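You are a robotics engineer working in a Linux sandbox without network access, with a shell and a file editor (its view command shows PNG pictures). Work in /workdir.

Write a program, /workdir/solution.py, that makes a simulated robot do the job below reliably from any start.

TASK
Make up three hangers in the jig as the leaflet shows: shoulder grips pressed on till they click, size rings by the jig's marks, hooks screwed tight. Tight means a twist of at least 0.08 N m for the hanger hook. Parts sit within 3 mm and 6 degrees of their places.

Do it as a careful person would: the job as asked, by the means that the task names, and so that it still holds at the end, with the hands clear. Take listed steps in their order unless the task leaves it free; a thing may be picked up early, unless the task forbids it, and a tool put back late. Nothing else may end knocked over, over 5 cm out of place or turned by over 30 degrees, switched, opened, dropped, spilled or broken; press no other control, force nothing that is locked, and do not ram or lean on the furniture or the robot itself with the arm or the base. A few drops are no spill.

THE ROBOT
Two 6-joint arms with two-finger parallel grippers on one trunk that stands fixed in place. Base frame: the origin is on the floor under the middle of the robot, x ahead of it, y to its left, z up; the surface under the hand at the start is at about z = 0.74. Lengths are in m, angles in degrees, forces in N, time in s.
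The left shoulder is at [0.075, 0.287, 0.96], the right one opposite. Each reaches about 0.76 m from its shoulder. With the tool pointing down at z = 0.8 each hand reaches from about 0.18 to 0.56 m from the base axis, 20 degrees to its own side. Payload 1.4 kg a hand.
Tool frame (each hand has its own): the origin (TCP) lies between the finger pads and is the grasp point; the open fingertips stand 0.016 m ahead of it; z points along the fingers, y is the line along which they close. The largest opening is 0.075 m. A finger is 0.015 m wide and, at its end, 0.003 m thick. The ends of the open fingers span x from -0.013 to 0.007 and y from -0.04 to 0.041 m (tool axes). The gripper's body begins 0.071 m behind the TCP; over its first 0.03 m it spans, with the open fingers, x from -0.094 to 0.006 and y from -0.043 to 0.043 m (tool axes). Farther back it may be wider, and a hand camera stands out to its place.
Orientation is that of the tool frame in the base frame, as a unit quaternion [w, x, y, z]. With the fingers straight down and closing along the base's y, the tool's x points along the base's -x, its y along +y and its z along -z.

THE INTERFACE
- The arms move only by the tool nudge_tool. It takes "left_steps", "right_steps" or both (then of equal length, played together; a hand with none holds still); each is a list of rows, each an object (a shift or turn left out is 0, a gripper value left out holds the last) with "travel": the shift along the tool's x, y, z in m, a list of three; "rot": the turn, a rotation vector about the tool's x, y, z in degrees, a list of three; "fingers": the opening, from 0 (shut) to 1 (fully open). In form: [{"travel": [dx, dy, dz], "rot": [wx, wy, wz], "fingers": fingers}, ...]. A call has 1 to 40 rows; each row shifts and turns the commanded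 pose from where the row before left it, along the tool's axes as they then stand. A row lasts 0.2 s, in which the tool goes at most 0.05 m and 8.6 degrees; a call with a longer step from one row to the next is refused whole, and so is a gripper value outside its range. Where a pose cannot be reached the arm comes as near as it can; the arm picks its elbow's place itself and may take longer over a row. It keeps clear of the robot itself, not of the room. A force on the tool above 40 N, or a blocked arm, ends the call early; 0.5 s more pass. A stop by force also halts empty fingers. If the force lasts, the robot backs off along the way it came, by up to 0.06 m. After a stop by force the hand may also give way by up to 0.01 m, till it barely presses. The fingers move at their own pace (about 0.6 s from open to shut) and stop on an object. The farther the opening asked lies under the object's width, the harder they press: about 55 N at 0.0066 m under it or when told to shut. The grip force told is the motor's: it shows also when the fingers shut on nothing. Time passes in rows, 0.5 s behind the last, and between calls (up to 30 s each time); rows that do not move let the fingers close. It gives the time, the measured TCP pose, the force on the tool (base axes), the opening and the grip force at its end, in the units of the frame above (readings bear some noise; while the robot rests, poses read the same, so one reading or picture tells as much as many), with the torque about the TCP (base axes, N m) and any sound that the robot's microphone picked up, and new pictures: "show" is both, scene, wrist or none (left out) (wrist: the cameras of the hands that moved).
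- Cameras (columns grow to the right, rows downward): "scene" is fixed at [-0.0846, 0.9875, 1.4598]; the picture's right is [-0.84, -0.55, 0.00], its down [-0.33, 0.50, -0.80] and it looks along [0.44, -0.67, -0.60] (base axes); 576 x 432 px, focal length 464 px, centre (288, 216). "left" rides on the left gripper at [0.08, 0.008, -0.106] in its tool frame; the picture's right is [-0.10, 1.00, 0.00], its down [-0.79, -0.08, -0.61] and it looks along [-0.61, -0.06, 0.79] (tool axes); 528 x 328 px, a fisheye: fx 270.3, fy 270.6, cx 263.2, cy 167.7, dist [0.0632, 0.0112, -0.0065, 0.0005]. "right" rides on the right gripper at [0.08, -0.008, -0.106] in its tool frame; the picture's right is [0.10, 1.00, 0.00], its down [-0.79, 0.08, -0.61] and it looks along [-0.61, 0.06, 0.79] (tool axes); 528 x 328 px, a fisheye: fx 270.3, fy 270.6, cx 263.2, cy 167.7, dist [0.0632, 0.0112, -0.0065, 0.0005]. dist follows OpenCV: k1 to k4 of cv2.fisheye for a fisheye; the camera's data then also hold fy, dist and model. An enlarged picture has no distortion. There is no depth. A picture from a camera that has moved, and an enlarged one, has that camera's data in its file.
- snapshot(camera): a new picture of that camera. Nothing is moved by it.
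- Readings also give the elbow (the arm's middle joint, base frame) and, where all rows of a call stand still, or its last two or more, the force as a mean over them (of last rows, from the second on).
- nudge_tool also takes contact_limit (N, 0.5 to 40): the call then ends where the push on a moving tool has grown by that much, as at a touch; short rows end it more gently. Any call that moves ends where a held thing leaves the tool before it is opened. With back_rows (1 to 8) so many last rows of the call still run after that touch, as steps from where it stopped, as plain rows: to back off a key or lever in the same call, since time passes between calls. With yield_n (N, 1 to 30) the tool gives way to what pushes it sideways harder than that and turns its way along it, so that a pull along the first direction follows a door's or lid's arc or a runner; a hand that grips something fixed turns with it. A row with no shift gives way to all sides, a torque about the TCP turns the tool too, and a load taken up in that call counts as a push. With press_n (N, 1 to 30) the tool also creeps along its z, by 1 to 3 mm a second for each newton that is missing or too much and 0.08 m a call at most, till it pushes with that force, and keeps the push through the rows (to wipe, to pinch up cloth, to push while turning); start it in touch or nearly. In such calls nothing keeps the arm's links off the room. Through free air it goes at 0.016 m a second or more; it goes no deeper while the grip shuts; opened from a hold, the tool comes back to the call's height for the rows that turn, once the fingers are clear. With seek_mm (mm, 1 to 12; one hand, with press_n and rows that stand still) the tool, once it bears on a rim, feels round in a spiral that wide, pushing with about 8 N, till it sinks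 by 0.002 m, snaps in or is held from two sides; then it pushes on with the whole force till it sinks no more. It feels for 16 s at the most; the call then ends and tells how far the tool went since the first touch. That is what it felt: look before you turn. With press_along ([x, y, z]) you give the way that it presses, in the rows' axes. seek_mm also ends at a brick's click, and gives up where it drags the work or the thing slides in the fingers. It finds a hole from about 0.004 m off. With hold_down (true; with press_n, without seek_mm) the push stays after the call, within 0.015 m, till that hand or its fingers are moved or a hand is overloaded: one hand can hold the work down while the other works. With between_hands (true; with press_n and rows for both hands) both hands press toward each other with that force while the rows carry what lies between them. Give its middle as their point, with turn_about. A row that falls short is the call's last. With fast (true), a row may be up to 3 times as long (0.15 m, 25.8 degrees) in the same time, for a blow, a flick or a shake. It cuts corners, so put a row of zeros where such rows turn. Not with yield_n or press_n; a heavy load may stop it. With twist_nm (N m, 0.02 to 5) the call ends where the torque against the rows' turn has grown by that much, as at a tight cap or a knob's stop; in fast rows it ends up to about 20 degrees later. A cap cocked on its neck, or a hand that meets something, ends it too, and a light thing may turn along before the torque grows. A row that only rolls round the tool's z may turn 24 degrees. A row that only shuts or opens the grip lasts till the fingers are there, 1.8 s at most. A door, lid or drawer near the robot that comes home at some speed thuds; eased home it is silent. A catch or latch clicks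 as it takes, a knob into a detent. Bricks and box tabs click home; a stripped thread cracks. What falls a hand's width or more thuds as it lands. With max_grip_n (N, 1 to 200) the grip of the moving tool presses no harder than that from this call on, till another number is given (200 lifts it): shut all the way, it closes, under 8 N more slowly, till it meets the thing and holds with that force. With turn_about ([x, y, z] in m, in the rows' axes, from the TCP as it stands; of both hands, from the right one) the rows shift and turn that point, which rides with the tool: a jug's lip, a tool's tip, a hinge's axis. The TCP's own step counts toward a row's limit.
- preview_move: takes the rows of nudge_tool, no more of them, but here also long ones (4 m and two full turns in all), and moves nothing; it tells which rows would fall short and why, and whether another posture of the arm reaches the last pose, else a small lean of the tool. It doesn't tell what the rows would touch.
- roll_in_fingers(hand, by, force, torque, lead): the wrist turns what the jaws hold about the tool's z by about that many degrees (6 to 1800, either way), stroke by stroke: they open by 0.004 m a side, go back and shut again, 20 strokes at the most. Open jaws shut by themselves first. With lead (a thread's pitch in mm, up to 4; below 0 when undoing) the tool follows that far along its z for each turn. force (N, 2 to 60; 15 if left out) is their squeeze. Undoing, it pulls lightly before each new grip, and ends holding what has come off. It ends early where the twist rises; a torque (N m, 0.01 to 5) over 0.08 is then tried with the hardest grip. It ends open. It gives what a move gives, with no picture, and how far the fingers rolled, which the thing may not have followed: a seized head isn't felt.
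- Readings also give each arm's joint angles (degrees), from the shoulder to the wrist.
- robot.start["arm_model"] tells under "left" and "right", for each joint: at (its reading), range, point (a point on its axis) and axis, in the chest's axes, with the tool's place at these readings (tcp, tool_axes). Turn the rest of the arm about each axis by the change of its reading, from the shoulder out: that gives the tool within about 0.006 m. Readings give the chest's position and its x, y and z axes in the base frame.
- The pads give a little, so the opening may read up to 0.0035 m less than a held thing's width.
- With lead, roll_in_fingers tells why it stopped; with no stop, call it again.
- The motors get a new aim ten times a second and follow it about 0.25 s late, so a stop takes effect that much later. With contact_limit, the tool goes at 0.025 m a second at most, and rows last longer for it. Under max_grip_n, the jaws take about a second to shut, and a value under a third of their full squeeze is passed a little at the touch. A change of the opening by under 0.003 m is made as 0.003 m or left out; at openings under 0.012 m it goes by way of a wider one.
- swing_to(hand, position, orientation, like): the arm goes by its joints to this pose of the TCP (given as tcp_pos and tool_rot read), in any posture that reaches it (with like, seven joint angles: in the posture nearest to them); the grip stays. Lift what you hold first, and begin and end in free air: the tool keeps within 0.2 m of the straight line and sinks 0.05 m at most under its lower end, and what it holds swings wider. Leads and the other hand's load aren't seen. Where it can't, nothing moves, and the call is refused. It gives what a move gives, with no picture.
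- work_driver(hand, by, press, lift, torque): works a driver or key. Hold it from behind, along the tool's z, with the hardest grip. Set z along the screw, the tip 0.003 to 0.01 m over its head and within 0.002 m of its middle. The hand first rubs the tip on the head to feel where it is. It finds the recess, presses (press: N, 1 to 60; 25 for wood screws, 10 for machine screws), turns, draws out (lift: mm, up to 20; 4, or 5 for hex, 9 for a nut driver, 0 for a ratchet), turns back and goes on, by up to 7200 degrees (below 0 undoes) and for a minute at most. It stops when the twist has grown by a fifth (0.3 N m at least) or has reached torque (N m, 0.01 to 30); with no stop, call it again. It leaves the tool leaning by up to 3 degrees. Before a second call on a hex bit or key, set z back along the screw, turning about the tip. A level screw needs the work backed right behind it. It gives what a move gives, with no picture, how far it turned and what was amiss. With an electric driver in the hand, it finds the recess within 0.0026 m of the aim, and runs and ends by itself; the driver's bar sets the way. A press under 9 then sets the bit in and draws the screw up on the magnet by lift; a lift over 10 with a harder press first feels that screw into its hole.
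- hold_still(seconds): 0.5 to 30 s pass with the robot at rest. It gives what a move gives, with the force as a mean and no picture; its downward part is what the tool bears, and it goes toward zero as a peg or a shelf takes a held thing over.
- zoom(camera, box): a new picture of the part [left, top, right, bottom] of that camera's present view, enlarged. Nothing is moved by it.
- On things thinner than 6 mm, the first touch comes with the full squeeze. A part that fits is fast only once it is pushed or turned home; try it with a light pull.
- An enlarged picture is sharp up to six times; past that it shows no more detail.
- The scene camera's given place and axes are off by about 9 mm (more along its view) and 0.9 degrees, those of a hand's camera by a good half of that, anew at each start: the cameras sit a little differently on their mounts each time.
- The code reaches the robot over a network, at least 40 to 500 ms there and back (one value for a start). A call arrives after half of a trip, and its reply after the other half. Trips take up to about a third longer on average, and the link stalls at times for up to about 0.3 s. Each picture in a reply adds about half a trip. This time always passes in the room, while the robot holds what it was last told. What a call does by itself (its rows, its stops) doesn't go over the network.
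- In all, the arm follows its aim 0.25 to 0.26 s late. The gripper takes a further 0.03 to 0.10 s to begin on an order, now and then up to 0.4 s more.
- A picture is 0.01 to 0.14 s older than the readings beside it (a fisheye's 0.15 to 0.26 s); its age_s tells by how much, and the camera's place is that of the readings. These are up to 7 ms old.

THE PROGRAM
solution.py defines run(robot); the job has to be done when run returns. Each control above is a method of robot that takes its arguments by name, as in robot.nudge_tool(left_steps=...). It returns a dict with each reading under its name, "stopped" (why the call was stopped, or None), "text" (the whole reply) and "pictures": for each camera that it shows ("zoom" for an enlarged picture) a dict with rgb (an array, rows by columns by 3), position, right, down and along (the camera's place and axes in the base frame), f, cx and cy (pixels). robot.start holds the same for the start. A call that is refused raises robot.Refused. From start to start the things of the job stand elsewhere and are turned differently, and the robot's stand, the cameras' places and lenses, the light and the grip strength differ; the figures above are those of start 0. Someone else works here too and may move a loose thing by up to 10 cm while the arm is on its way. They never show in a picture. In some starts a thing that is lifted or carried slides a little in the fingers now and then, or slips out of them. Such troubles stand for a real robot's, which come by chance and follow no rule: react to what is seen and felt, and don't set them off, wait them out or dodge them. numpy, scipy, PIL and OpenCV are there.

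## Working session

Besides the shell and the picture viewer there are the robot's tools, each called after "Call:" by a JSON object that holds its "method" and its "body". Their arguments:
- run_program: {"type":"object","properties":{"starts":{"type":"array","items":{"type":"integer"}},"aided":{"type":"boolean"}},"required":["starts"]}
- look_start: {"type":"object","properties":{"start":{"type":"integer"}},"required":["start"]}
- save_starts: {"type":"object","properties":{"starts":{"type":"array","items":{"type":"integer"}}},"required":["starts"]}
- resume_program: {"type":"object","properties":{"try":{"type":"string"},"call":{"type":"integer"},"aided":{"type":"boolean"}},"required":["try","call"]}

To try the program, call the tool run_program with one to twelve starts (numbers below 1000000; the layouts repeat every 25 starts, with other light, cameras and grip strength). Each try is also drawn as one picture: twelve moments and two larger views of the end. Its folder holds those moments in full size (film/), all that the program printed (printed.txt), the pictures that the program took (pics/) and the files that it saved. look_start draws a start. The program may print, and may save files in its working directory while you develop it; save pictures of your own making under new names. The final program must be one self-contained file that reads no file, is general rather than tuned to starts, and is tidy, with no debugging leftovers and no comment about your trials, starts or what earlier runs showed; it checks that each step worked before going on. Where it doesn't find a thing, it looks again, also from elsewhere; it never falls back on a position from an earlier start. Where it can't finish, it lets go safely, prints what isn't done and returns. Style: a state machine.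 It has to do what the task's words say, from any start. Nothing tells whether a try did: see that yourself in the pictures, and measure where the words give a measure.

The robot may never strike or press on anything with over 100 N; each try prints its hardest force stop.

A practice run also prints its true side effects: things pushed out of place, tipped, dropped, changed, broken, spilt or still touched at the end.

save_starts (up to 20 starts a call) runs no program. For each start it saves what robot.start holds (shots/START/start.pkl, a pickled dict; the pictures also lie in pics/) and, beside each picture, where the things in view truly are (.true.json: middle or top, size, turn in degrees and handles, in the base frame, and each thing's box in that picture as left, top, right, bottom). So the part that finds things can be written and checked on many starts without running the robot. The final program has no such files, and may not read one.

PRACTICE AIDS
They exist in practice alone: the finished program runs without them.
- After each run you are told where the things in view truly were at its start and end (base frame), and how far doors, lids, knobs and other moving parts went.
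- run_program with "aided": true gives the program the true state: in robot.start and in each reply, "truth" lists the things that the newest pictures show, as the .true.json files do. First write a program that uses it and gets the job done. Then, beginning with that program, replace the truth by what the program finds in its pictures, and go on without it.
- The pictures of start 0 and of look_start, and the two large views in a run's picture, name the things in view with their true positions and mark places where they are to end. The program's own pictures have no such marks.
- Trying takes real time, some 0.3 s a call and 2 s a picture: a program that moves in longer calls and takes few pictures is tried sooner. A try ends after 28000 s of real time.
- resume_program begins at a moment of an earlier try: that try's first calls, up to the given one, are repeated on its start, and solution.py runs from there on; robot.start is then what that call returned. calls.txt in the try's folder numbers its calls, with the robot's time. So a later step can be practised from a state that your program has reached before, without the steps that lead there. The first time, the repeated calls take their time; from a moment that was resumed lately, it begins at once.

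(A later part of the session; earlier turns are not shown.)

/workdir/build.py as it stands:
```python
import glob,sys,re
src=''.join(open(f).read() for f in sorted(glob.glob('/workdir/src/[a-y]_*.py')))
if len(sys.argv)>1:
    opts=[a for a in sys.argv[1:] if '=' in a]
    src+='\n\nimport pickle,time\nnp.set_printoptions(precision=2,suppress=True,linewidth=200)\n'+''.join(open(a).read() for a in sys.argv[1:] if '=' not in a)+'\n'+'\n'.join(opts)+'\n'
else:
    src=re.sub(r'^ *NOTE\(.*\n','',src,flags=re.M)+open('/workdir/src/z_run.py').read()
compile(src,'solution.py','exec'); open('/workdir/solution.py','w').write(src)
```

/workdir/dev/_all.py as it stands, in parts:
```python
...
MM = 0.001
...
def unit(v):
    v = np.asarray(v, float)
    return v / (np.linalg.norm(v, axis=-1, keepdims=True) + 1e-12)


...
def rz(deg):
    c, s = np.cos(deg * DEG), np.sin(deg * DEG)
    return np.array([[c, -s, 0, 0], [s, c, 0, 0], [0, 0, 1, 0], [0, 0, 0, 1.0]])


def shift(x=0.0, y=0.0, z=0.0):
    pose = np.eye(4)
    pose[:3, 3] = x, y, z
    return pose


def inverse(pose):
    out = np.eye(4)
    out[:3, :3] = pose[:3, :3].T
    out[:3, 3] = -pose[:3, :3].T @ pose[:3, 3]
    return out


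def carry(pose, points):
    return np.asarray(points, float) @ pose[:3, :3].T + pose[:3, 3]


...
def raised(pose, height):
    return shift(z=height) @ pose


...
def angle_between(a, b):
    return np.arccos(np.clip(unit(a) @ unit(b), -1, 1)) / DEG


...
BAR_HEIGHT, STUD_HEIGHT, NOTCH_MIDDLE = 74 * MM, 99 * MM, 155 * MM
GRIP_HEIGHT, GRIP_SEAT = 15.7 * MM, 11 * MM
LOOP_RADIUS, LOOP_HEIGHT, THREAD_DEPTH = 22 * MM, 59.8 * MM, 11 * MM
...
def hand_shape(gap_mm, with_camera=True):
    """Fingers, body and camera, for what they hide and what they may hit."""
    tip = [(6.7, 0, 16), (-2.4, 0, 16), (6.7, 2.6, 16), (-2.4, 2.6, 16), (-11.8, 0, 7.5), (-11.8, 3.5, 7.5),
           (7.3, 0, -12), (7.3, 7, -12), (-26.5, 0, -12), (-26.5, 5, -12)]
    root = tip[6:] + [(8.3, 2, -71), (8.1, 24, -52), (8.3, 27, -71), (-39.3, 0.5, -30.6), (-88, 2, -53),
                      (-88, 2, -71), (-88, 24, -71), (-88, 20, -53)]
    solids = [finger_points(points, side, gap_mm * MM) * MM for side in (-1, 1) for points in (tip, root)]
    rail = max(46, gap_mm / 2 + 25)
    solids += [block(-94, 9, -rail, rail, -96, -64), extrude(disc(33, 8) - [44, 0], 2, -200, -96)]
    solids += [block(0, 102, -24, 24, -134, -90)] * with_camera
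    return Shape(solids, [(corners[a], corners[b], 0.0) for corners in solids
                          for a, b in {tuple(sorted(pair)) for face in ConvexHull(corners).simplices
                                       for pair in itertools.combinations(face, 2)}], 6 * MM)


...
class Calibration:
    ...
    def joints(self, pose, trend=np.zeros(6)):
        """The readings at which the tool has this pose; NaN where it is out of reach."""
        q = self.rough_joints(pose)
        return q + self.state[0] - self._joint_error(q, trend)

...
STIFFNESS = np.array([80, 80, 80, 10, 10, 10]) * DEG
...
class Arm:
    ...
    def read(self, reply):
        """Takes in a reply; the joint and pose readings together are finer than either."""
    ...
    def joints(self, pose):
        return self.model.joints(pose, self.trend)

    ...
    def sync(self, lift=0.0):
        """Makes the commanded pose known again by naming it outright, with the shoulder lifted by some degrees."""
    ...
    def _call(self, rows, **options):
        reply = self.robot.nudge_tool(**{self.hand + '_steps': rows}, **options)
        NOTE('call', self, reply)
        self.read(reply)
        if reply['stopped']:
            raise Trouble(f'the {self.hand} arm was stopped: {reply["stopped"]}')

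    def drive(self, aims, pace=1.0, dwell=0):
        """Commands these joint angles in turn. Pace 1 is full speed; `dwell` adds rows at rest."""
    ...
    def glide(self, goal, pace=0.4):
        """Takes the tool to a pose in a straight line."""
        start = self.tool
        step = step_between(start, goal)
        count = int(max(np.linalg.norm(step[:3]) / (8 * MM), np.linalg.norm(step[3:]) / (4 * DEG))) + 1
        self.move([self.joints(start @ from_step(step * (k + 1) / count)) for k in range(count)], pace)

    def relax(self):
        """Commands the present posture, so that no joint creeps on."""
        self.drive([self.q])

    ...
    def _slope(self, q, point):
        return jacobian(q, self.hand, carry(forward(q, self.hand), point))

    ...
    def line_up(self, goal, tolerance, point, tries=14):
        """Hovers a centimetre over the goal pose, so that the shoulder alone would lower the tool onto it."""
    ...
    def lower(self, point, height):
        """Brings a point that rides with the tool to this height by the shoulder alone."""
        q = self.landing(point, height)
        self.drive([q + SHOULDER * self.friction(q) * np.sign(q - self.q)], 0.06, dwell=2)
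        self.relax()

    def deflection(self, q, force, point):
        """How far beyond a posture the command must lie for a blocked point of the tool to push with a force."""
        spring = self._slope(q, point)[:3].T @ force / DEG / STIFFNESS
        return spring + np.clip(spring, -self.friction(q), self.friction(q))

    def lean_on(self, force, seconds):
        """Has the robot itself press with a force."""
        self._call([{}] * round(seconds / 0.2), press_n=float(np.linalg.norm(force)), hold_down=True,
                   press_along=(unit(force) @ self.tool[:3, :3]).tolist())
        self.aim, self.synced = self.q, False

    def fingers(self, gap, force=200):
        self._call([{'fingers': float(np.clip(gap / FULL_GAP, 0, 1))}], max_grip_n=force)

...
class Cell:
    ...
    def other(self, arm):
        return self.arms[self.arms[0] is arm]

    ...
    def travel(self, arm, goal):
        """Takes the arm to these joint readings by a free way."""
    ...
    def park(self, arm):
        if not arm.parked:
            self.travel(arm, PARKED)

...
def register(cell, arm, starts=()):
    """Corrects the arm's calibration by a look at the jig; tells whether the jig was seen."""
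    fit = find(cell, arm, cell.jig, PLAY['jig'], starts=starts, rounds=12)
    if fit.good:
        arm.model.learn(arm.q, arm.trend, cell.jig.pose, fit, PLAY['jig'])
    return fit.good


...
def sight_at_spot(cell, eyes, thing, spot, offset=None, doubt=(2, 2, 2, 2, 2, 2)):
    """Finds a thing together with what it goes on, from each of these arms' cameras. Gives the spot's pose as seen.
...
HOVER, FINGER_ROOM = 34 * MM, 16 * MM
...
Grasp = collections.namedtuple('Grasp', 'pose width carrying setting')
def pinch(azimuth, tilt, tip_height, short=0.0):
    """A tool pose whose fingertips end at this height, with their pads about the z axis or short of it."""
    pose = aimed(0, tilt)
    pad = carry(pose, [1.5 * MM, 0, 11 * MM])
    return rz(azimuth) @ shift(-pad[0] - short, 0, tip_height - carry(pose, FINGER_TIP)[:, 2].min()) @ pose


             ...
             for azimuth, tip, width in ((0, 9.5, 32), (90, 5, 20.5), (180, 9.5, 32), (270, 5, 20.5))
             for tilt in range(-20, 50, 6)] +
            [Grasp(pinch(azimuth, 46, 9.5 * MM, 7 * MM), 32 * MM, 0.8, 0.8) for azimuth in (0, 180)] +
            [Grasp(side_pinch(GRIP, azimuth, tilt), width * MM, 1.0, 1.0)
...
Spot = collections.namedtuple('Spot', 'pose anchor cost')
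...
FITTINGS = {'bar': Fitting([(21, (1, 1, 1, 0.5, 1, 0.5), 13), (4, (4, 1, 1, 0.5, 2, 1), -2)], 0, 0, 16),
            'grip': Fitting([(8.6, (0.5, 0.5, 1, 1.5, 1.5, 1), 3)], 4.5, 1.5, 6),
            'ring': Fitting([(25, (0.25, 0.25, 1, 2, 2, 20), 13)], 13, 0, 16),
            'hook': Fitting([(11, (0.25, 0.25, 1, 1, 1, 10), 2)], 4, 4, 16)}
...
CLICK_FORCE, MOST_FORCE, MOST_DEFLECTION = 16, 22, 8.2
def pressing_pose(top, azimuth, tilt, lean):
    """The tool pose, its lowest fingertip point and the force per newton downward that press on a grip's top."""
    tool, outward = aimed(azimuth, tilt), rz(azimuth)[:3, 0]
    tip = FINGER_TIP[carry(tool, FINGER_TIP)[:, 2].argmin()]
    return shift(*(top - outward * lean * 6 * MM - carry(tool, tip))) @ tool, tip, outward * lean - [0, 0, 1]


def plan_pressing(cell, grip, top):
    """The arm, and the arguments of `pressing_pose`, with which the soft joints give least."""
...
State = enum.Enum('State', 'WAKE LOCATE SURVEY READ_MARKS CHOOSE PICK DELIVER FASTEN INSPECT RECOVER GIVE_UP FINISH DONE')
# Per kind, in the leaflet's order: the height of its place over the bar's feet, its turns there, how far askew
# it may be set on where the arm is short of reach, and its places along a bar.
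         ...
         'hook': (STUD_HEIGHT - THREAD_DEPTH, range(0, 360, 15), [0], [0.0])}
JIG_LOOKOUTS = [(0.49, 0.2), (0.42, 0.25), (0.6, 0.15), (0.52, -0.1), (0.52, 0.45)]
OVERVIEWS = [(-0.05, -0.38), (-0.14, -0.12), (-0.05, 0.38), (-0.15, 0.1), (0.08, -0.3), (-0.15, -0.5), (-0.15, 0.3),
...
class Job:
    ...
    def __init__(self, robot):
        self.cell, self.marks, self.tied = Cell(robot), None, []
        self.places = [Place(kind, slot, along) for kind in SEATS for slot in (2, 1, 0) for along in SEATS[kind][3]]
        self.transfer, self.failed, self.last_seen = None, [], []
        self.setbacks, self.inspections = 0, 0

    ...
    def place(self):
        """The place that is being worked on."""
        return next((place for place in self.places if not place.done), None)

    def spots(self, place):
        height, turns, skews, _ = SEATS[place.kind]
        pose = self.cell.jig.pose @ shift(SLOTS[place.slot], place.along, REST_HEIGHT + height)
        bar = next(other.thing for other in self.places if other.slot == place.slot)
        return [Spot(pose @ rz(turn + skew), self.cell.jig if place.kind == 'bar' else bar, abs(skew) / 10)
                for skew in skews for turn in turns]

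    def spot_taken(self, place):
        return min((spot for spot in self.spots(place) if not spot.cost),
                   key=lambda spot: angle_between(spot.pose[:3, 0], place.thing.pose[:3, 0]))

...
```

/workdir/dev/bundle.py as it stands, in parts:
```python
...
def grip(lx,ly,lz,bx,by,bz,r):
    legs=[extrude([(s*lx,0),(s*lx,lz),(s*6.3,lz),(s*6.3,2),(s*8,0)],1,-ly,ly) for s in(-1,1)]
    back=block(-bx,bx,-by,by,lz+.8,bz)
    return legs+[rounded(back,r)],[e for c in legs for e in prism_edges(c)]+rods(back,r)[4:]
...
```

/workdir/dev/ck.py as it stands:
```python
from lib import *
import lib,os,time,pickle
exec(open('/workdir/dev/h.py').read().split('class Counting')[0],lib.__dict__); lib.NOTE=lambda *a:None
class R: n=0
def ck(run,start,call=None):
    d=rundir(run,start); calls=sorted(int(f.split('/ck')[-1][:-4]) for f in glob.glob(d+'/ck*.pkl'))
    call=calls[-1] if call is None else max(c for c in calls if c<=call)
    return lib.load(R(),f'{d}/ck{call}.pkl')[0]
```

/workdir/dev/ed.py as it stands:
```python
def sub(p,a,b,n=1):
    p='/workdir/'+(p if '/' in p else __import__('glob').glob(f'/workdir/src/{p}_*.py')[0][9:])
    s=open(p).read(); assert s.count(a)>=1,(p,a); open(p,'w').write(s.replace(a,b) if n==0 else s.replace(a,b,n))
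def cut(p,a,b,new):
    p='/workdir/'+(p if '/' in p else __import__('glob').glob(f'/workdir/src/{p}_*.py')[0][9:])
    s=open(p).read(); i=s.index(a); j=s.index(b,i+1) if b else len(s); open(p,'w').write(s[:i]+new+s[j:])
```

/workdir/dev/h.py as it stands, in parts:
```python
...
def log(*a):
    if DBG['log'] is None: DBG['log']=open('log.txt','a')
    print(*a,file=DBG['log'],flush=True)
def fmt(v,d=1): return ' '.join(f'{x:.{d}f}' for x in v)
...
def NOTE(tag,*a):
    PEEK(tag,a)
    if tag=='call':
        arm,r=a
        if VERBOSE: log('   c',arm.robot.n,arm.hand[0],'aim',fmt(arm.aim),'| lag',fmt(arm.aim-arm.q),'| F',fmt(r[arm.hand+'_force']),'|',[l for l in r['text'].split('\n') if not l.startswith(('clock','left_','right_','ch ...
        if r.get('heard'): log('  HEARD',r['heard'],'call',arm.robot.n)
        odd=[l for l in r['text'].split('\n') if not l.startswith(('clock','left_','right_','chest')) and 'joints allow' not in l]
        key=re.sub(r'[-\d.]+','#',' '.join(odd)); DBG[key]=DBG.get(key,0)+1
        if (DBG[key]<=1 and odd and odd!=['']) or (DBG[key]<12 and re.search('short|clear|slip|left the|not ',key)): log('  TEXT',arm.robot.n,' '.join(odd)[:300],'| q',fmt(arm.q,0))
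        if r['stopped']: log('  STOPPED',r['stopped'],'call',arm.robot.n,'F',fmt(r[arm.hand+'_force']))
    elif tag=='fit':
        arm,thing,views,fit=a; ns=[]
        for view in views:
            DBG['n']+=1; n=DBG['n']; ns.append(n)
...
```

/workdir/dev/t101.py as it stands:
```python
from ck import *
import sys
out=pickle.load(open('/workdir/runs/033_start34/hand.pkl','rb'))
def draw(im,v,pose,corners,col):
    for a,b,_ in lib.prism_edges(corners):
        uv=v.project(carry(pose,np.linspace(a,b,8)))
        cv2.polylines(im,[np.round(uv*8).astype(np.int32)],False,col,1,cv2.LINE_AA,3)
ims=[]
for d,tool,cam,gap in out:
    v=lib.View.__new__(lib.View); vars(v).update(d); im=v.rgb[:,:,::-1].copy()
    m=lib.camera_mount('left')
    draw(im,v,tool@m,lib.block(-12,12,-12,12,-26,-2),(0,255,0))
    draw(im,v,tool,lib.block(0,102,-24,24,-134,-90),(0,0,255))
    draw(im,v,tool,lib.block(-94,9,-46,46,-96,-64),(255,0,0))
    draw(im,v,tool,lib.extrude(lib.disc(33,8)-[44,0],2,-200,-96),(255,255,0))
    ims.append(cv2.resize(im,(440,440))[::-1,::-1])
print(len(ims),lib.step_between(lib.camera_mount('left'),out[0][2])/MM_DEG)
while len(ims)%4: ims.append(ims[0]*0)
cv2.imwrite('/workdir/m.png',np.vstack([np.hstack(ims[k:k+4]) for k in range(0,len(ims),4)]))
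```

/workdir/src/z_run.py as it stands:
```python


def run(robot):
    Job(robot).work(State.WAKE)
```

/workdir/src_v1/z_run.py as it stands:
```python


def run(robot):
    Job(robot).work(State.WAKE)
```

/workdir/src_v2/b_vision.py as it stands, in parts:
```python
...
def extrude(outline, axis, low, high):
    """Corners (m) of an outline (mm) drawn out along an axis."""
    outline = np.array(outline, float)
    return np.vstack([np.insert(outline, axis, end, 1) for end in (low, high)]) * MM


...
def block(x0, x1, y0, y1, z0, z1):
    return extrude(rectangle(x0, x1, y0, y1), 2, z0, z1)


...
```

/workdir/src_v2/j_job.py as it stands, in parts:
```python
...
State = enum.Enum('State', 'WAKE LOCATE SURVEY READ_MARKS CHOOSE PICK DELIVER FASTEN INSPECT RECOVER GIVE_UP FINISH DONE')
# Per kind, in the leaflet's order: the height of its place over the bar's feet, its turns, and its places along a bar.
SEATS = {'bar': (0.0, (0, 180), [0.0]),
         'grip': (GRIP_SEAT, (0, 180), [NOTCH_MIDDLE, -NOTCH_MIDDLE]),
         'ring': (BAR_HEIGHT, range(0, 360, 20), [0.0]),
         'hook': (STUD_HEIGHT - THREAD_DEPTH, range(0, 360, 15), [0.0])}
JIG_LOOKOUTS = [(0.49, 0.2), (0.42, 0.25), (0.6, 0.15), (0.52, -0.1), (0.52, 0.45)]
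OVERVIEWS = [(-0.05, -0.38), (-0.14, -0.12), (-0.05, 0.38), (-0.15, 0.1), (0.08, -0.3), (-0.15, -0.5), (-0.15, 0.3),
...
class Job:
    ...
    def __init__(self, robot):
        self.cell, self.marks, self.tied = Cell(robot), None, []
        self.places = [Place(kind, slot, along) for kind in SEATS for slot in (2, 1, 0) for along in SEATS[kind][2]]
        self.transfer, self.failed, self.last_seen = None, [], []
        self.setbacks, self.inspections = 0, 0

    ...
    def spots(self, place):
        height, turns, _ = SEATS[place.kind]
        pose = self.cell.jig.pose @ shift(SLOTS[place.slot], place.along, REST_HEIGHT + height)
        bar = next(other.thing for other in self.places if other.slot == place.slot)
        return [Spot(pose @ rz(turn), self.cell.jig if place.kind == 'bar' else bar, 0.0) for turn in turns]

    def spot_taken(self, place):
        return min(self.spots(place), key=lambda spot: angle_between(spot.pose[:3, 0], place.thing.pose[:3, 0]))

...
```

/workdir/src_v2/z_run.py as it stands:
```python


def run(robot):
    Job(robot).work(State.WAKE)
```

View /workdir/m.png

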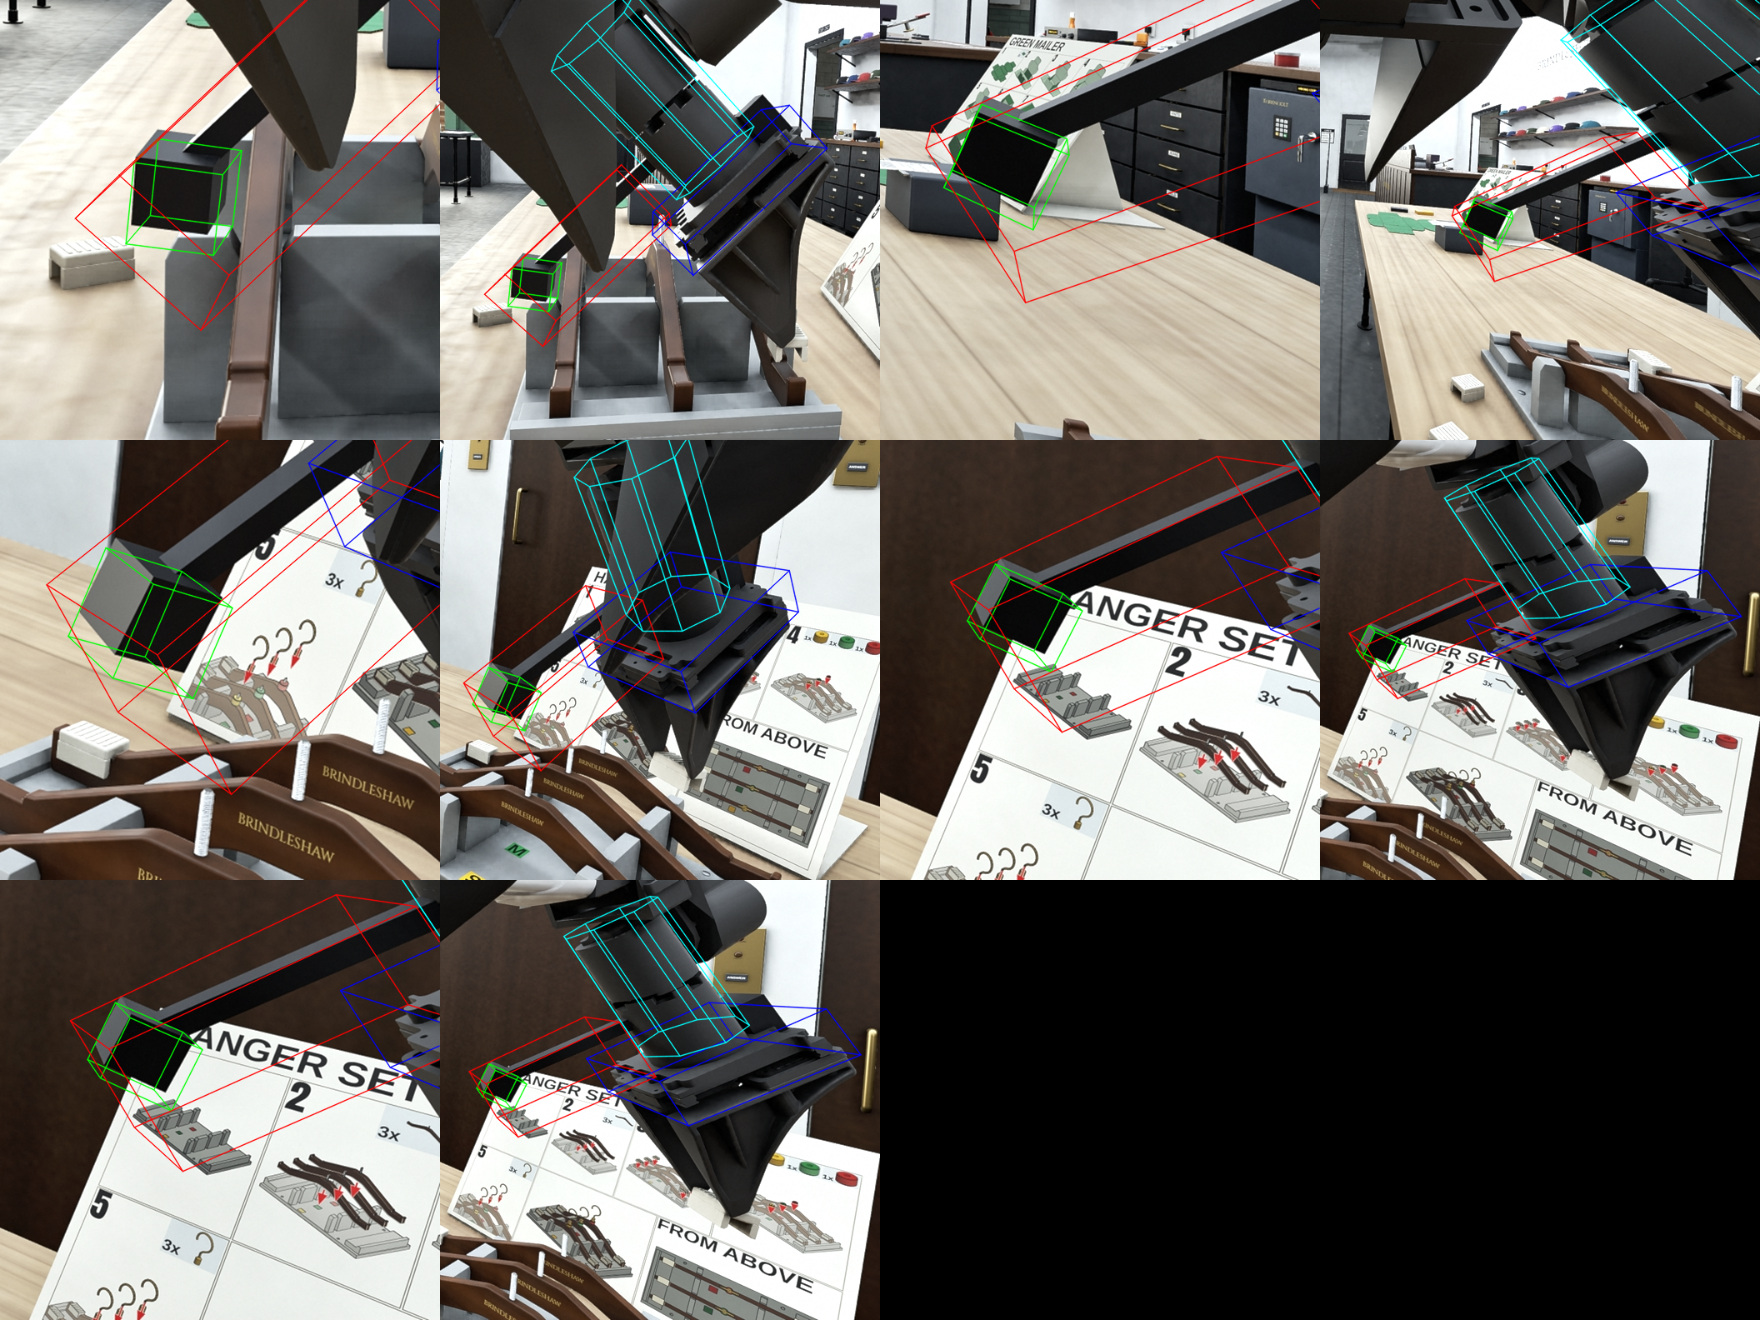

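```bash
cd /workdir/dev && python3 - <<'E'
from ed import *
sub('c',"    solids += [block(0, 102, -24, 24, -134, -90)] * with_camera\n",
"""    camera = extrude([(91, -97.5), (108, -119.5), (86, -137), (69, -114.5)], 1, -22, 22)
    solids += [camera, extrude([(80, -112), (90, -133), (-15, -150), (-15, -122)], 1, -16, 16)] * with_camera
""")
sub('h',"for tilt in range(-20, 50, 6)] +","for tilt in range(-20, 59, 6)] +")
sub('h',"[Grasp(pinch(azimuth, 46, 9.5 * MM, 7 * MM), 32 * MM, 0.8, 0.8) for azimuth in (0, 180)] +",
"[Grasp(pinch(azimuth, tilt, 9.5 * MM, 7 * MM), 32 * MM, 1.0, 1.0)\n             for azimuth in (0, 180) for tilt in (46, 49, 52, 55)] +")
cut('j',"# Per kind, in the leaflet's","JIG_LOOKOUTS","""# Per kind, in the leaflet's order: the height of its place over the bar's feet, its turns, and its places along a bar.
SEATS = {'bar': (0.0, (0, 180), [0.0]),
         'grip': (GRIP_SEAT, (0, 180), [NOTCH_MIDDLE, -NOTCH_MIDDLE]),
         'ring': (BAR_HEIGHT, range(0, 360, 20), [0.0]),
         'hook': (STUD_HEIGHT - THREAD_DEPTH, range(0, 360, 15), [0.0])}
""")
sub('j',"SEATS[kind][3]]","SEATS[kind][2]]")
sub('j',"height, turns, skews, _ = SEATS","height, turns, _ = SEATS")
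sub('j',"""        return [Spot(pose @ rz(turn + skew), self.cell.jig if place.kind == 'bar' else bar, abs(skew) / 10)
                for skew in skews for turn in turns]""","""        return [Spot(pose @ rz(turn), self.cell.jig if place.kind == 'bar' else bar, 0.0) for turn in turns]""")
sub('j',"""        return min((spot for spot in self.spots(place) if not spot.cost),
                   key=lambda spot: angle_between(spot.pose[:3, 0], place.thing.pose[:3, 0]))""",
"""        return min(self.spots(place), key=lambda spot: angle_between(spot.pose[:3, 0], place.thing.pose[:3, 0]))""")
E
grep -n "def extrude" -A12 ../src/b_vision.py; cat lib.py | head -20; cat t92.py
python3 - <<'E'
import re
s=open('/workdir/dev/t101.py').read()
s=s.replace("draw(im,v,tool,lib.block(0,102,-24,24,-134,-90),(0,0,255))","draw(im,v,tool,lib.extrude([(91, -97.5), (108, -119.5), (86, -137), (69, -114.5)], 1, -22, 22),(0,0,255)); draw(im,v,tool,lib.extrude([(80, -112), (90, -133), (-15, -150), (-15, -122)], 1, -16, 16),(0,255,255))")
s=s.replace("for d,tool,cam,gap in out:","for d,tool,cam,gap in [out[k] for k in (0,2,3,6)]:")
open('/workdir/dev/t101.py','w').write(s)
E
python3 t101.py
```

```text
102:def extrude(outline, axis, low, high):
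103-    """Corners (m) of an outline (mm) drawn out along an axis."""
104-    outline = np.array(outline, float)
105-    return np.vstack([np.insert(outline, axis, end, 1) for end in (low, high)]) * MM
106-
107-
108-def rectangle(a0, a1, b0, b1):
109-    return [(a0, b0), (a1, b0), (a1, b1), (a0, b1)]
110-
111-
112-def block(x0, x1, y0, y1, z0, z1):
113-    return extrude(rectangle(x0, x1, y0, y1), 2, z0, z1)
114-
import glob,json,pickle,sys,time
_src=''.join(open(f).read() for f in sorted(glob.glob('/workdir/src/[a-y]_*.py')))
exec(compile(_src,'/workdir/dev/_all.py','exec')); open('/workdir/dev/_all.py','w').write(_src)
from mont import mont
np.set_printoptions(precision=2,suppress=True,linewidth=200)
def rundir(run,start='*'): return sorted(glob.glob(f'/workdir/runs/{run:03d}_start{start}'))[0]
def loadpic(run,n,kind='*',start='*'):
    f=sorted(glob.glob(f'{rundir(run,start)}/pics/{n:03d}_{kind}.png'))[0]
    p=json.load(open(f[:-4]+'.json')); p['rgb']=cv2.imread(f)[:,:,::-1].copy(); return p
def overlay(view,items,s=1,screens=(),im=None,col=(0,255,0)):
    if im is None: im=cv2.resize(view.rgb[:,:,::-1],None,fx=s,fy=s,interpolation=cv2.INTER_CUBIC)
    for shape,pose in items:
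        P=carry(pose,shape.outline(carry(inverse(pose),view.pose[:3,3]))[0]); P=P[unhidden(view,P,screens)]
        uv=np.round((view.project(P)+.5)*s-.5).astype(int); im[uv[:,1],uv[:,0]]=col
    return im
def wire(view,corners,im,s=1,col=(0,200,255)):
    H=ConvexHull(corners)
    for i,(tri,nb) in enumerate(zip(H.simplices,H.neighbors)):
        for k in range(3):
            if H.equations[i,:3]@H.equations[nb[k],:3]<0.999:
from ck import *
import lib,sys
from multiprocessing import Pool
def one(a):
    run,s=a
    job=ck(run,s,125); cell=job.cell; out=[]
    for arm in cell.arms: arm.load=None; arm.q=lib.PARKED.copy()
    bars=cell.of_kind('bar'); txt=f'{s} jig {np.round(cell.jig.pose[:2,3],3)}'
    for p in job.places:
        if p.kind=='bar': p.thing=bars.pop(); p.thing.pose=job.spots(p)[0].pose if p.slot==2 else cell.jig.pose@lib.shift(lib.SLOTS[p.slot],0,lib.REST_HEIGHT); continue
        loose=[t for t in cell.of_kind(p.kind) if all(o.thing is not t for o in job.places) and (p.kind!='ring' or t.colour==job.marks[p.slot])]
        txt+=f' |{p.kind[0]} '
        try:
            for k in range(4):
                t=lib.next_transfer(cell,loose,job.spots(p),[]); t.thing.pose=t.spot.pose
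                c=lib.tool_costs(t.arm,lib.release_pose(p.kind,t.spot)@t.grasp.pose)
                txt+=f'{t.arm.hand[0]}{t.grasp.width*1000:.0f}/{lib.tilt_of(t.spot.pose@t.grasp.pose)}/{c:.1f}'+('' if t.final else ('P>' if t.spot.anchor else 'T>'))+('L' if t.final and t.spot.cost else '')
                if t.final: break
            p.thing=t.thing
            if p.kind=='hook':
                arm,ahead,end=lib.plan_screwing(cell,p.thing,lib.carry(p.thing.pose,[0,0,.085])); txt+=f' s{arm.hand[0]}{lib.angle_between(ahead,[0,0,-1]):.0f}'
            if p.kind=='grip':
                arm,way=lib.plan_pressing(cell,p.thing,lib.carry(p.thing.pose,[0,0,.017]))
        except lib.Trouble as e: txt+=str(e)
    return txt
with Pool(2) as P:
    for t in P.imap(one,[(25,0),(25,7)]+[(29,s) for s in (26,27,28,29,30,31,34,35,36)]+[(28,33)]): print(t)
4 [ 1.4   1.66 -9.51  0.39 -0.11  0.24]
```

View /workdir/m.png

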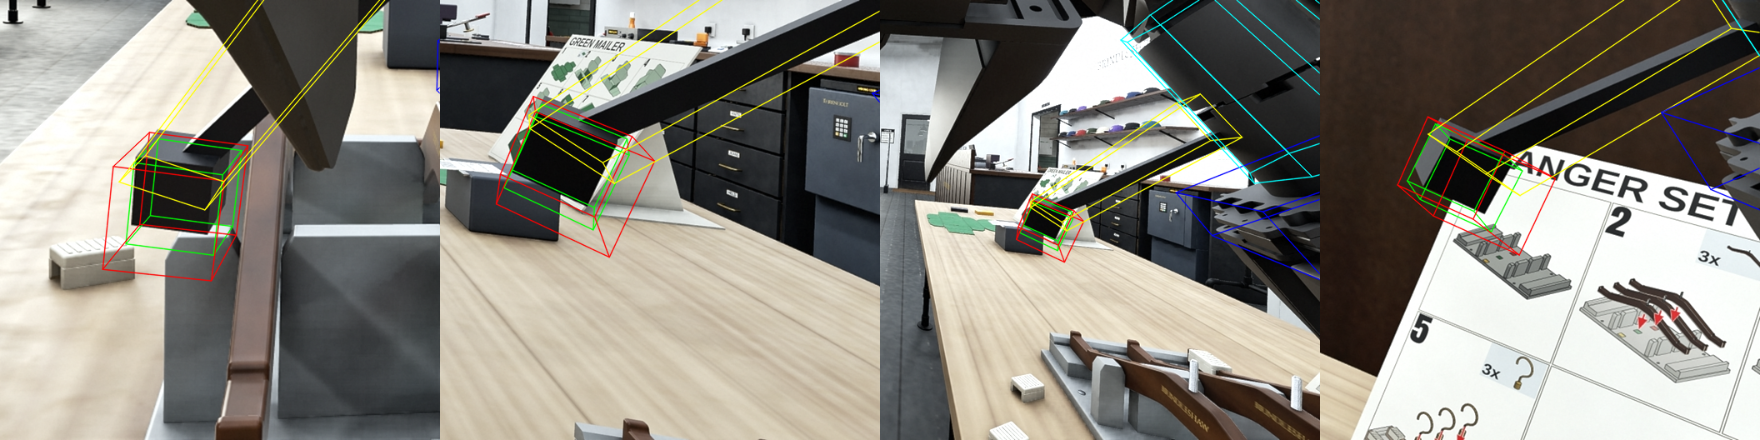

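```bash
cd /workdir/dev && nproc && time python3 t92.py
```

```text
2
0 jig [0.43 0.21] |g l20/4/0.1 |g l20/16/0.1 |g l32/2/0.1 |g l32/4/0.1 |g l20/14/0.0 |g l20/2/0.0 |r l20/36/0.0 |r l20/18/0.0 |r l20/27/0.0 |h r48/54/0.3 sl15 |h r48/41/0.0 sl10 |h r48/41/0.0 sl10
7 jig [0.43 0.38] |g l32/16/0.0 |g l32/10/0.0 |g l20/4/0.1 |g l20/8/0.1 |g l20/16/0.0 |g l32/2/0.0 |r l20/18/0.0 |r l20/9/0.1 |r l20/18/0.0 |h l48/20/0.1 sl15 |h l48/40/0.0 sl10 |h l48/50/0.0 sl10
26 jig [0.59 0.08] |g l32/34/0.0 |g r32/46/0.0 |g l32/22/0.0 |g r32/46/0.0 |g l32/10/0.0 |g r20/22/0.1 |r r20/0/0.0T>l20/45/0.1 |r r20/45/0.5 |r r20/36/0.0 |h r48/61/0.1 sl50 |h r48/44/0.0 sl35 |h r48/36/0.0 sl25
27 jig [0.45 0.34] |g l32/28/0.0 |g l32/22/0.0 |g l32/16/0.0 |g l32/10/0.1 |g l32/10/0.0 |g l20/28/0.0T>l32/10/0.0 |r l20/45/0.0 |r l20/18/0.0 |r l20/9/0.1 |h l48/60/0.0 sl25 |h r48/48/0.0P>l48/54/0.0 sl15 |h r48/67/0.3 sl10
28 jig [0.41 0.23] |g l32/10/0.1 |g l32/22/0.0 |g l20/4/0.0 |g l20/10/0.1 |g l20/14/0.0 |g r32/34/0.0 |r l20/27/0.0 |r l20/36/0.0 |r l20/45/0.0 |h r48/61/0.0 sl15 |h r48/48/0.0 sl10 |h r48/44/0.0 sl10
29 jig [0.4  0.23] |g l32/10/0.1 |g l20/14/0.8 |g l20/4/0.0 |g l20/10/0.1 |g l20/2/0.0 |g l32/4/0.1 |r l20/27/0.0 |r l20/45/0.0 |r l20/36/0.0 |h r48/61/0.0 sl15 |h r48/44/0.1 sl15 |h r48/41/0.0 sl10
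30 jig [0.53 0.21] |g l32/22/0.1 |g l32/34/0.0 |g l32/10/0.0 |g l32/22/0.0 |g l20/4/0.0 |g l32/10/0.0 |r l20/36/0.0 |r l20/45/0.0 |r l20/27/0.0 |h r48/22/0.0P>l48/54/0.0 sl30 |h r48/61/0.2 sl15 |h r48/48/0.0 sl10
31 jig [0.47 0.23] |g l32/16/0.0 |g l32/28/0.0 |g l32/10/0.0 |g l32/16/0.0 |g l32/4/0.0 |g l20/16/0.0 |r r20/0/0.0T>l20/27/0.0 |r l20/18/0.0 |r l20/27/0.0 |h r48/67/0.4 sl25 |h r48/54/0.0 sl15 |h r48/54/0.0 sl10
34 jig [0.59 0.17] |g l32/34/0.0 |g l32/52/0.0 |g l32/22/0.0 |g l32/40/0.0 |g l32/10/0.0 |g l32/22/0.0 |r l20/45/0.0 |r r20/0/0.0T>l20/27/0.0 |r r20/9/0.0T>l20/18/0.0 |h r4/10/0.0P>l48/54/0.0 sl45 |h r48/61/0.1 sl30 |h r48/44/0.1 sl15
35 jig [0.46 0.22] |g l32/16/0.0 |g l32/28/0.0 |g l32/10/0.0 |g l32/16/0.0 |g l32/4/0.0 |g l20/16/0.0 |r l20/27/0.0 |r r20/0/0.0T>l20/18/0.0 |r l20/45/0.0 |h l4/60/0.0 sl25 |h r48/54/0.0 sl15 |h r48/53/0.0 sl10
36 jig [0.47 0.23] |g l32/16/0.0 |g l32/28/0.0 |g l32/10/0.0 |g r20/40/0.0 |g l32/8/0.3 |g r20/28/0.0 |r l20/27/0.0 |r l20/27/0.0 |r l20/45/0.0 |h r48/67/0.2 sl25 |h r48/54/0.0 sl15 |h r48/60/0.0 sl10
33 jig [0.42 0.32] |g l32/16/0.0 |g l20/10/0.1 |g l20/4/0.0 |g l20/2/0.1 |g l32/4/0.0 |g l20/2/0.0 |r l20/27/0.0 |r l20/9/0.1 |r l20/45/0.1 |h l48/50/0.0 sl15 |h r48/67/0.3 sl10 |h r48/61/0.0 sl10
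real	1m16.068s
user	2m29.555s
sys	0m0.355s
```

```bash
cd /workdir && cat > dev/x33.py <<'E'
def drive2(self, aims, pace, dwell, **opt):
    call=self._call
    self._call=lambda rows,**o: call(rows,**o,**opt)
    try: self.drive(aims,pace,dwell)
    finally: del self._call
def press_home(cell, grip, spot):
    top, standing = np.array([0, 0, GRIP_HEIGHT]), shift(z=FITTINGS['grip'].rest * MM)
    for mode in ('yield','press','yield'):
        arm, way = plan_pressing(cell, grip, carry(spot.pose @ standing, top))
        log('MODE',mode,arm.hand,way)
        cell.park(cell.other(arm))
        arm.fingers(0)
        cell.travel(arm, arm.joints(raised(pressing_pose(carry(spot.pose @ standing, top), *way)[0], 25 * MM)))
        register(cell, arm)
        home = sight_at_spot(cell, [arm], grip, spot, standing, (1, 1, 2, 2, 2, 2))
        tool, tip, force = pressing_pose(carry(grip.pose, top), *way)
        arm.glide(raised(tool, 11 * MM))
        arm.line_up(tool, np.array([0.7, 1, 1, 3, 3, 3]), tip)
        arm.heard = ''
        arm.lower(tip, carry(tool, tip)[2] - 4 * MM)
        try:
            for newtons in range(4, MOST_FORCE + 1, 3):
                push = arm.deflection(arm.q, force * newtons, tip)
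                if abs(push).max()<7: arm.drive([arm.q + push], 0.5, dwell=2)
                elif mode=='yield': drive2(arm,[arm.q + push], 0.5, 2, yield_n=30)
                else: drive2(arm,[arm.q + push], 0.5, 2, press_n=newtons,press_along=(np.array([0,0,-1.0]) @ arm.tool[:3, :3]).tolist(),hold_down=True)
                NOTE('press', arm, newtons, push, carry(inverse(home) @ arm.tool, tip))
        except Trouble as e: log(e)
        arm.sync(1.5)
        arm.glide(raised(arm.tool, HOVER))
        arm.relax()
    raise Stop
E
python3 - <<'E'
s=open('/workdir/dev/h.py').read()
s=s.replace("'| lag',fmt(arm.aim-arm.q),'| F',fmt(r[arm.hand+'_force']),'|',[l for l in r['text'].split('\\n') if not l.startswith(('clock','left_','right_','chest'))])","'| lag',fmt(arm.aim-np.delete(r[arm.hand+'_joint angles'],2)),'| F',fmt(r[arm.hand+'_force']),'|',[l for l in r['text'].split('\\n') if not l.startswith(('clock','left','right','chest'))])")
open('/workdir/dev/h.py','w').write(s)
E
python3 build.py dev/h.py dev/x33.py "RESUME='/workdir/runs/030_start26/ck526.pkl'" VERBOSE=True LAST=640
```

```text
(no output)
```

Call:
{"method": "resume_program", "body": {"try": "030_start26", "call": 526}}

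```text
start 26: the program ran to its end; ended at 829 s after 58 calls; force stops 0; side effects: none; picture: runs/034_start26/film.png
truly, at the start (base frame, m): hanger bar middle [0.6, 0.349, 0.746], turned -178.0 degrees; red size ring middle [0.446, -0.389, 0.747], turned 17.0 degrees; hanger bar middle [0.578, 0.48, 0.746], turned 179.0 degrees; green size ring middle [0.392, -0.306, 0.747], turned 146.0 degrees; hanger bar middle [0.573, -0.203, 0.746], turned -1.0 degrees; yellow size ring middle [0.512, -0.426, 0.747], turned -67.0 degrees; hanger hook middle [0.648, -0.313, 0.794], turned -91.0 degrees; shoulder grip middle [0.385, 0.252, 0.748], turned -84.0 degrees; shoulder grip middle [0.436, 0.238, 0.748], turned 166.0 degrees; hanger hook middle [0.578, -0.312, 0.794], turned -91.0 degrees; shoulder grip middle [0.443, 0.091, 0.748], turned -126.0 degrees; shoulder grip middle [0.376, 0.093, 0.748], turned -49.0 degrees; hanger hook middle [0.508, -0.312, 0.794], turned -91.0 degrees; shoulder grip middle [0.406, 0.028, 0.748], turned 171.0 degrees; shoulder grip middle [0.397, -0.022, 0.748], turned 70.0 degrees; hook holder middle [0.578, -0.312, 0.751], turned -91.0 degrees
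truly, at the end (base frame, m): hanger bar middle [0.595, 0.07, 0.82], turned 90.0 degrees; red size ring middle [0.446, -0.389, 0.747], turned 17.0 degrees; hanger bar middle [0.665, 0.07, 0.819], turned 90.0 degrees; green size ring middle [0.392, -0.306, 0.747], turned 146.0 degrees; hanger bar middle [0.525, 0.069, 0.819], turned 90.0 degrees; yellow size ring middle [0.512, -0.426, 0.747], turned -67.0 degrees; hanger hook middle [0.648, -0.313, 0.794], turned -91.0 degrees; shoulder grip middle [0.385, 0.252, 0.748], turned -84.0 degrees; shoulder grip middle [0.436, 0.238, 0.748], turned 166.0 degrees; hanger hook middle [0.578, -0.312, 0.794], turned -91.0 degrees; shoulder grip middle [0.443, 0.091, 0.748], turned -126.0 degrees; shoulder grip middle [0.666, -0.086, 0.789], turned -90.0 degrees; hanger hook middle [0.508, -0.312, 0.794], turned -91.0 degrees; shoulder grip middle [0.406, 0.028, 0.748], turned 171.0 degrees; shoulder grip middle [0.664, 0.226, 0.789], turned 90.0 degrees; hook holder middle [0.578, -0.312, 0.751], turned -91.0 degrees
calls 584 cpu 5 done 4 MB 125
```

```bash
cd /workdir && grep -v '^  o\|want' runs/034_start26/log.txt | grep -B1 'MODE\|press\|HEARD\|STOP' | grep -v '^--' | cut -c1-260
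```

```text
FASTEN call 526 cpu 0 [the right grip of the far hanger] 
MODE yield right (np.float64(20.23699480606383), 40, 0.3)
   c 538 r aim 19.3 66.8 52.3 25.1 89.1 1.6 | lag 0.1 3.0 1.4 2.6 0.2 -0.1 | F -6.8 -1.6 5.0 | []
  press 4 3.2 -2.1 -1.7 14.9 
   c 539 r aim 19.2 68.2 53.2 26.1 89.2 1.6 | lag 0.0 4.2 2.4 3.5 0.3 -0.0 | F -1.7 0.3 8.1 | []
  press 7 4.4 -2.2 -1.7 13.6 
   c 540 r aim 19.3 69.7 53.7 27.3 89.3 1.5 | lag -0.0 5.6 2.7 5.1 0.3 -0.1 | F 0.9 -0.4 14.7 | []
  press 10 5.6 -2.0 -1.4 12.2 
   c 541 r aim 19.3 71.0 54.6 28.2 89.5 1.4 | lag 0.0 6.6 3.8 5.8 0.5 -0.2 | F -6.9 -2.0 15.0 | []
  press 13 6.9 -2.9 -1.9 10.1 
   c 542 r aim 19.3 72.4 55.0 29.5 89.6 1.4 | lag 0.1 7.8 4.2 7.2 0.6 -0.2 | F -2.8 -1.3 19.1 | ['heard: snap']
  HEARD snap call 542
  TEXT 542 heard: snap | q 19 64 51 22 89 2
  press 16 8.1 -2.8 -2.0 8.0 snap
  TEXT 543 stops so far: 1 stopped in row 4 (right hand): the arm was blocked (hand on something outside); the commanded pose is now the measured one | q 19 65 51 22 89 2
  STOPPED stopped in row 4 (right hand): the arm was blocked (hand on something outside); the commanded pose is now the measured one call 543 F -4.1 -1.2 2.8
   c 546 r aim 19.3 62.2 47.1 27.5 89.0 1.6 | lag 0.0 0.0 -0.3 0.0 -0.0 0.0 | F -4.1 -1.5 -0.8 | ['stops so far: 1']
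MODE press right (np.float64(20.23699480606383), 40, 0.3)
   c 557 r aim 19.3 67.0 52.2 24.7 89.1 1.5 | lag 0.1 2.9 1.5 2.5 0.2 -0.1 | F -2.6 -0.8 6.9 | ['stops so far: 1']
  press 4 3.2 -2.1 -1.7 12.9 
   c 558 r aim 19.2 68.5 53.0 25.8 89.2 1.5 | lag -0.1 4.2 2.4 3.6 0.2 -0.0 | F 0.8 -0.2 10.5 | ['stops so far: 1']
  press 7 4.4 -1.9 -1.7 11.6 
   c 559 r aim 19.3 70.0 53.5 27.0 89.4 1.4 | lag -0.0 5.6 2.8 4.9 0.4 -0.1 | F -0.5 0.1 15.1 | ['stops so far: 1']
  press 10 5.7 -2.2 -1.9 10.2 
   c 560 r aim 19.3 71.3 54.3 28.1 89.5 1.3 | lag 0.0 6.7 3.7 5.9 0.5 -0.2 | F -6.1 -2.9 15.2 | ['stops so far: 1']
  press 13 6.9 -3.0 -1.7 8.6 
   c 561 r aim 19.4 72.7 54.8 29.3 89.6 1.3 | lag -0.0 8.0 4.2 7.1 0.5 -0.2 | F -7.7 -3.1 18.4 | ['stops so far: 1']
  press 16 8.1 -3.5 -1.8 7.3 
   c 562 r aim 19.4 74.0 55.5 30.5 89.8 1.3 | lag 0.0 10.3 4.3 8.9 0.7 -0.3 | F -5.0 -2.0 2.8 | ['stops so far: 2', 'stopped in row 4 (right hand): the arm was blocked (hand on something outside); the commanded pose is now the measured one']
  STOPPED stopped in row 4 (right hand): the arm was blocked (hand on something outside); the commanded pose is now the measured one call 562 F -5.0 -2.0 2.8
   c 565 r aim 19.3 62.2 47.5 27.0 89.0 1.6 | lag -0.1 -0.2 0.3 -0.5 -0.1 0.0 | F 3.0 1.1 1.2 | ['stops so far: 2']
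MODE yield right (np.float64(20.23699480606383), 40, 0.3)
   c 577 r aim 19.3 67.4 51.2 26.0 89.1 1.4 | lag 0.1 2.9 1.6 2.5 0.2 -0.1 | F 2.0 1.1 6.6 | ['stops so far: 2']
  press 4 3.2 -2.5 -2.2 13.5 
   c 578 r aim 19.3 68.9 51.9 27.0 89.2 1.4 | lag 0.1 4.3 2.2 3.5 0.3 -0.1 | F -4.0 -0.4 9.0 | ['stops so far: 2']
  press 7 4.4 -3.2 -2.6 11.8 
   c 579 r aim 19.3 70.2 52.6 28.1 89.3 1.4 | lag -0.0 5.4 3.0 4.7 0.3 -0.1 | F -1.2 -0.7 12.3 | ['stops so far: 2']
  press 10 5.6 -3.2 -2.5 10.5 
   c 580 r aim 19.3 71.6 53.2 29.2 89.5 1.3 | lag 0.0 6.7 3.6 5.8 0.5 -0.2 | F -1.8 -0.3 17.6 | ['stops so far: 2']
  press 13 6.9 -3.2 -2.4 9.2 
   c 581 r aim 19.3 73.0 53.8 30.3 89.6 1.3 | lag 0.0 8.8 3.9 7.0 0.7 -0.2 | F -3.3 -1.5 2.6 | ['stops so far: 3', 'stopped in row 4 (right hand): the arm was blocked (hand on something outside); the commanded pose is now the measured one']
  STOPPED stopped in row 4 (right hand): the arm was blocked (hand on something outside); the commanded pose is now the measured one call 581 F -3.3 -1.5 2.6
```

```bash
cd /workdir; cd dev && python3 - <<'E'
from ed import *
cut('e',"    def lean_on(","    def fingers(",'''    def lean_on(self, force, point, seconds):
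        """Has the robot itself press with a force, by creeping the way that the soft joints give under it."""
        slope = self._slope(self.q, point)[:3]
        way = unit(slope @ (slope.T @ force / STIFFNESS))
        self._call([{}] * round(seconds / 0.2), press_n=float(force @ way), hold_down=True,
                   press_along=(way @ self.tool[:3, :3]).tolist())
        self.aim, self.synced = self.q, False

''')
s=open('x33.py').read()
s=s.replace("for mode in ('yield','press','yield'):","for mode in (16,19,22):")
s=s.replace("""                if abs(push).max()<7: arm.drive([arm.q + push], 0.5, dwell=2)
                elif mode=='yield': drive2(arm,[arm.q + push], 0.5, 2, yield_n=30)
                else: drive2(arm,[arm.q + push], 0.5, 2, press_n=newtons,press_along=(np.array([0,0,-1.0]) @ arm.tool[:3, :3]).tolist(),hold_down=True)
                NOTE('press', arm, newtons, push, carry(inverse(home) @ arm.tool, tip))
""","""                if abs(push).max()>7.3: break
                arm.drive([arm.q + push], 0.5, dwell=2)
                NOTE('press', arm, newtons, push, carry(inverse(home) @ arm.tool, tip))
            for _ in range(4):
                arm.lean_on(force*mode,tip,1)
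                NOTE('press', arm, mode, push, carry(inverse(home) @ arm.tool, tip)); log('press q',fmt(arm.q))
""")
open('x33.py','w').write(s)
E
cd ..; python3 build.py dev/h.py dev/x33.py "RESUME='/workdir/runs/030_start26/ck526.pkl'" VERBOSE=True LAST=640
```

```text
(no output)
```

Call:
{"method": "resume_program", "body": {"try": "030_start26", "call": 526}}

```text
start 26: the program ran to its end; ended at 841 s after 64 calls; force stops 0; side effects: none; picture: runs/035_start26/film.png
truly, at the start (base frame, m): hanger bar middle [0.6, 0.349, 0.746], turned -178.0 degrees; red size ring middle [0.446, -0.389, 0.747], turned 17.0 degrees; hanger bar middle [0.578, 0.48, 0.746], turned 179.0 degrees; green size ring middle [0.392, -0.306, 0.747], turned 146.0 degrees; hanger bar middle [0.573, -0.203, 0.746], turned -1.0 degrees; yellow size ring middle [0.512, -0.426, 0.747], turned -67.0 degrees; hanger hook middle [0.648, -0.313, 0.794], turned -91.0 degrees; shoulder grip middle [0.385, 0.252, 0.748], turned -84.0 degrees; shoulder grip middle [0.436, 0.238, 0.748], turned 166.0 degrees; hanger hook middle [0.578, -0.312, 0.794], turned -91.0 degrees; shoulder grip middle [0.443, 0.091, 0.748], turned -126.0 degrees; shoulder grip middle [0.376, 0.093, 0.748], turned -49.0 degrees; hanger hook middle [0.508, -0.312, 0.794], turned -91.0 degrees; shoulder grip middle [0.406, 0.028, 0.748], turned 171.0 degrees; shoulder grip middle [0.397, -0.022, 0.748], turned 70.0 degrees; hook holder middle [0.578, -0.312, 0.751], turned -91.0 degrees
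truly, at the end (base frame, m): hanger bar middle [0.595, 0.07, 0.82], turned 90.0 degrees; red size ring middle [0.446, -0.389, 0.747], turned 17.0 degrees; hanger bar middle [0.665, 0.07, 0.819], turned 90.0 degrees; green size ring middle [0.392, -0.306, 0.747], turned 146.0 degrees; hanger bar middle [0.525, 0.069, 0.819], turned 90.0 degrees; yellow size ring middle [0.512, -0.426, 0.747], turned -67.0 degrees; hanger hook middle [0.648, -0.313, 0.794], turned -91.0 degrees; shoulder grip middle [0.385, 0.252, 0.748], turned -84.0 degrees; shoulder grip middle [0.436, 0.238, 0.748], turned 166.0 degrees; hanger hook middle [0.578, -0.312, 0.794], turned -91.0 degrees; shoulder grip middle [0.443, 0.091, 0.748], turned -126.0 degrees; shoulder grip middle [0.666, -0.086, 0.789], turned -90.0 degrees; hanger hook middle [0.508, -0.312, 0.794], turned -91.0 degrees; shoulder grip middle [0.406, 0.028, 0.748], turned 171.0 degrees; shoulder grip middle [0.664, 0.226, 0.789], turned 90.0 degrees; hook holder middle [0.578, -0.312, 0.751], turned -91.0 degrees
calls 590 cpu 5 done 4 MB 127
```

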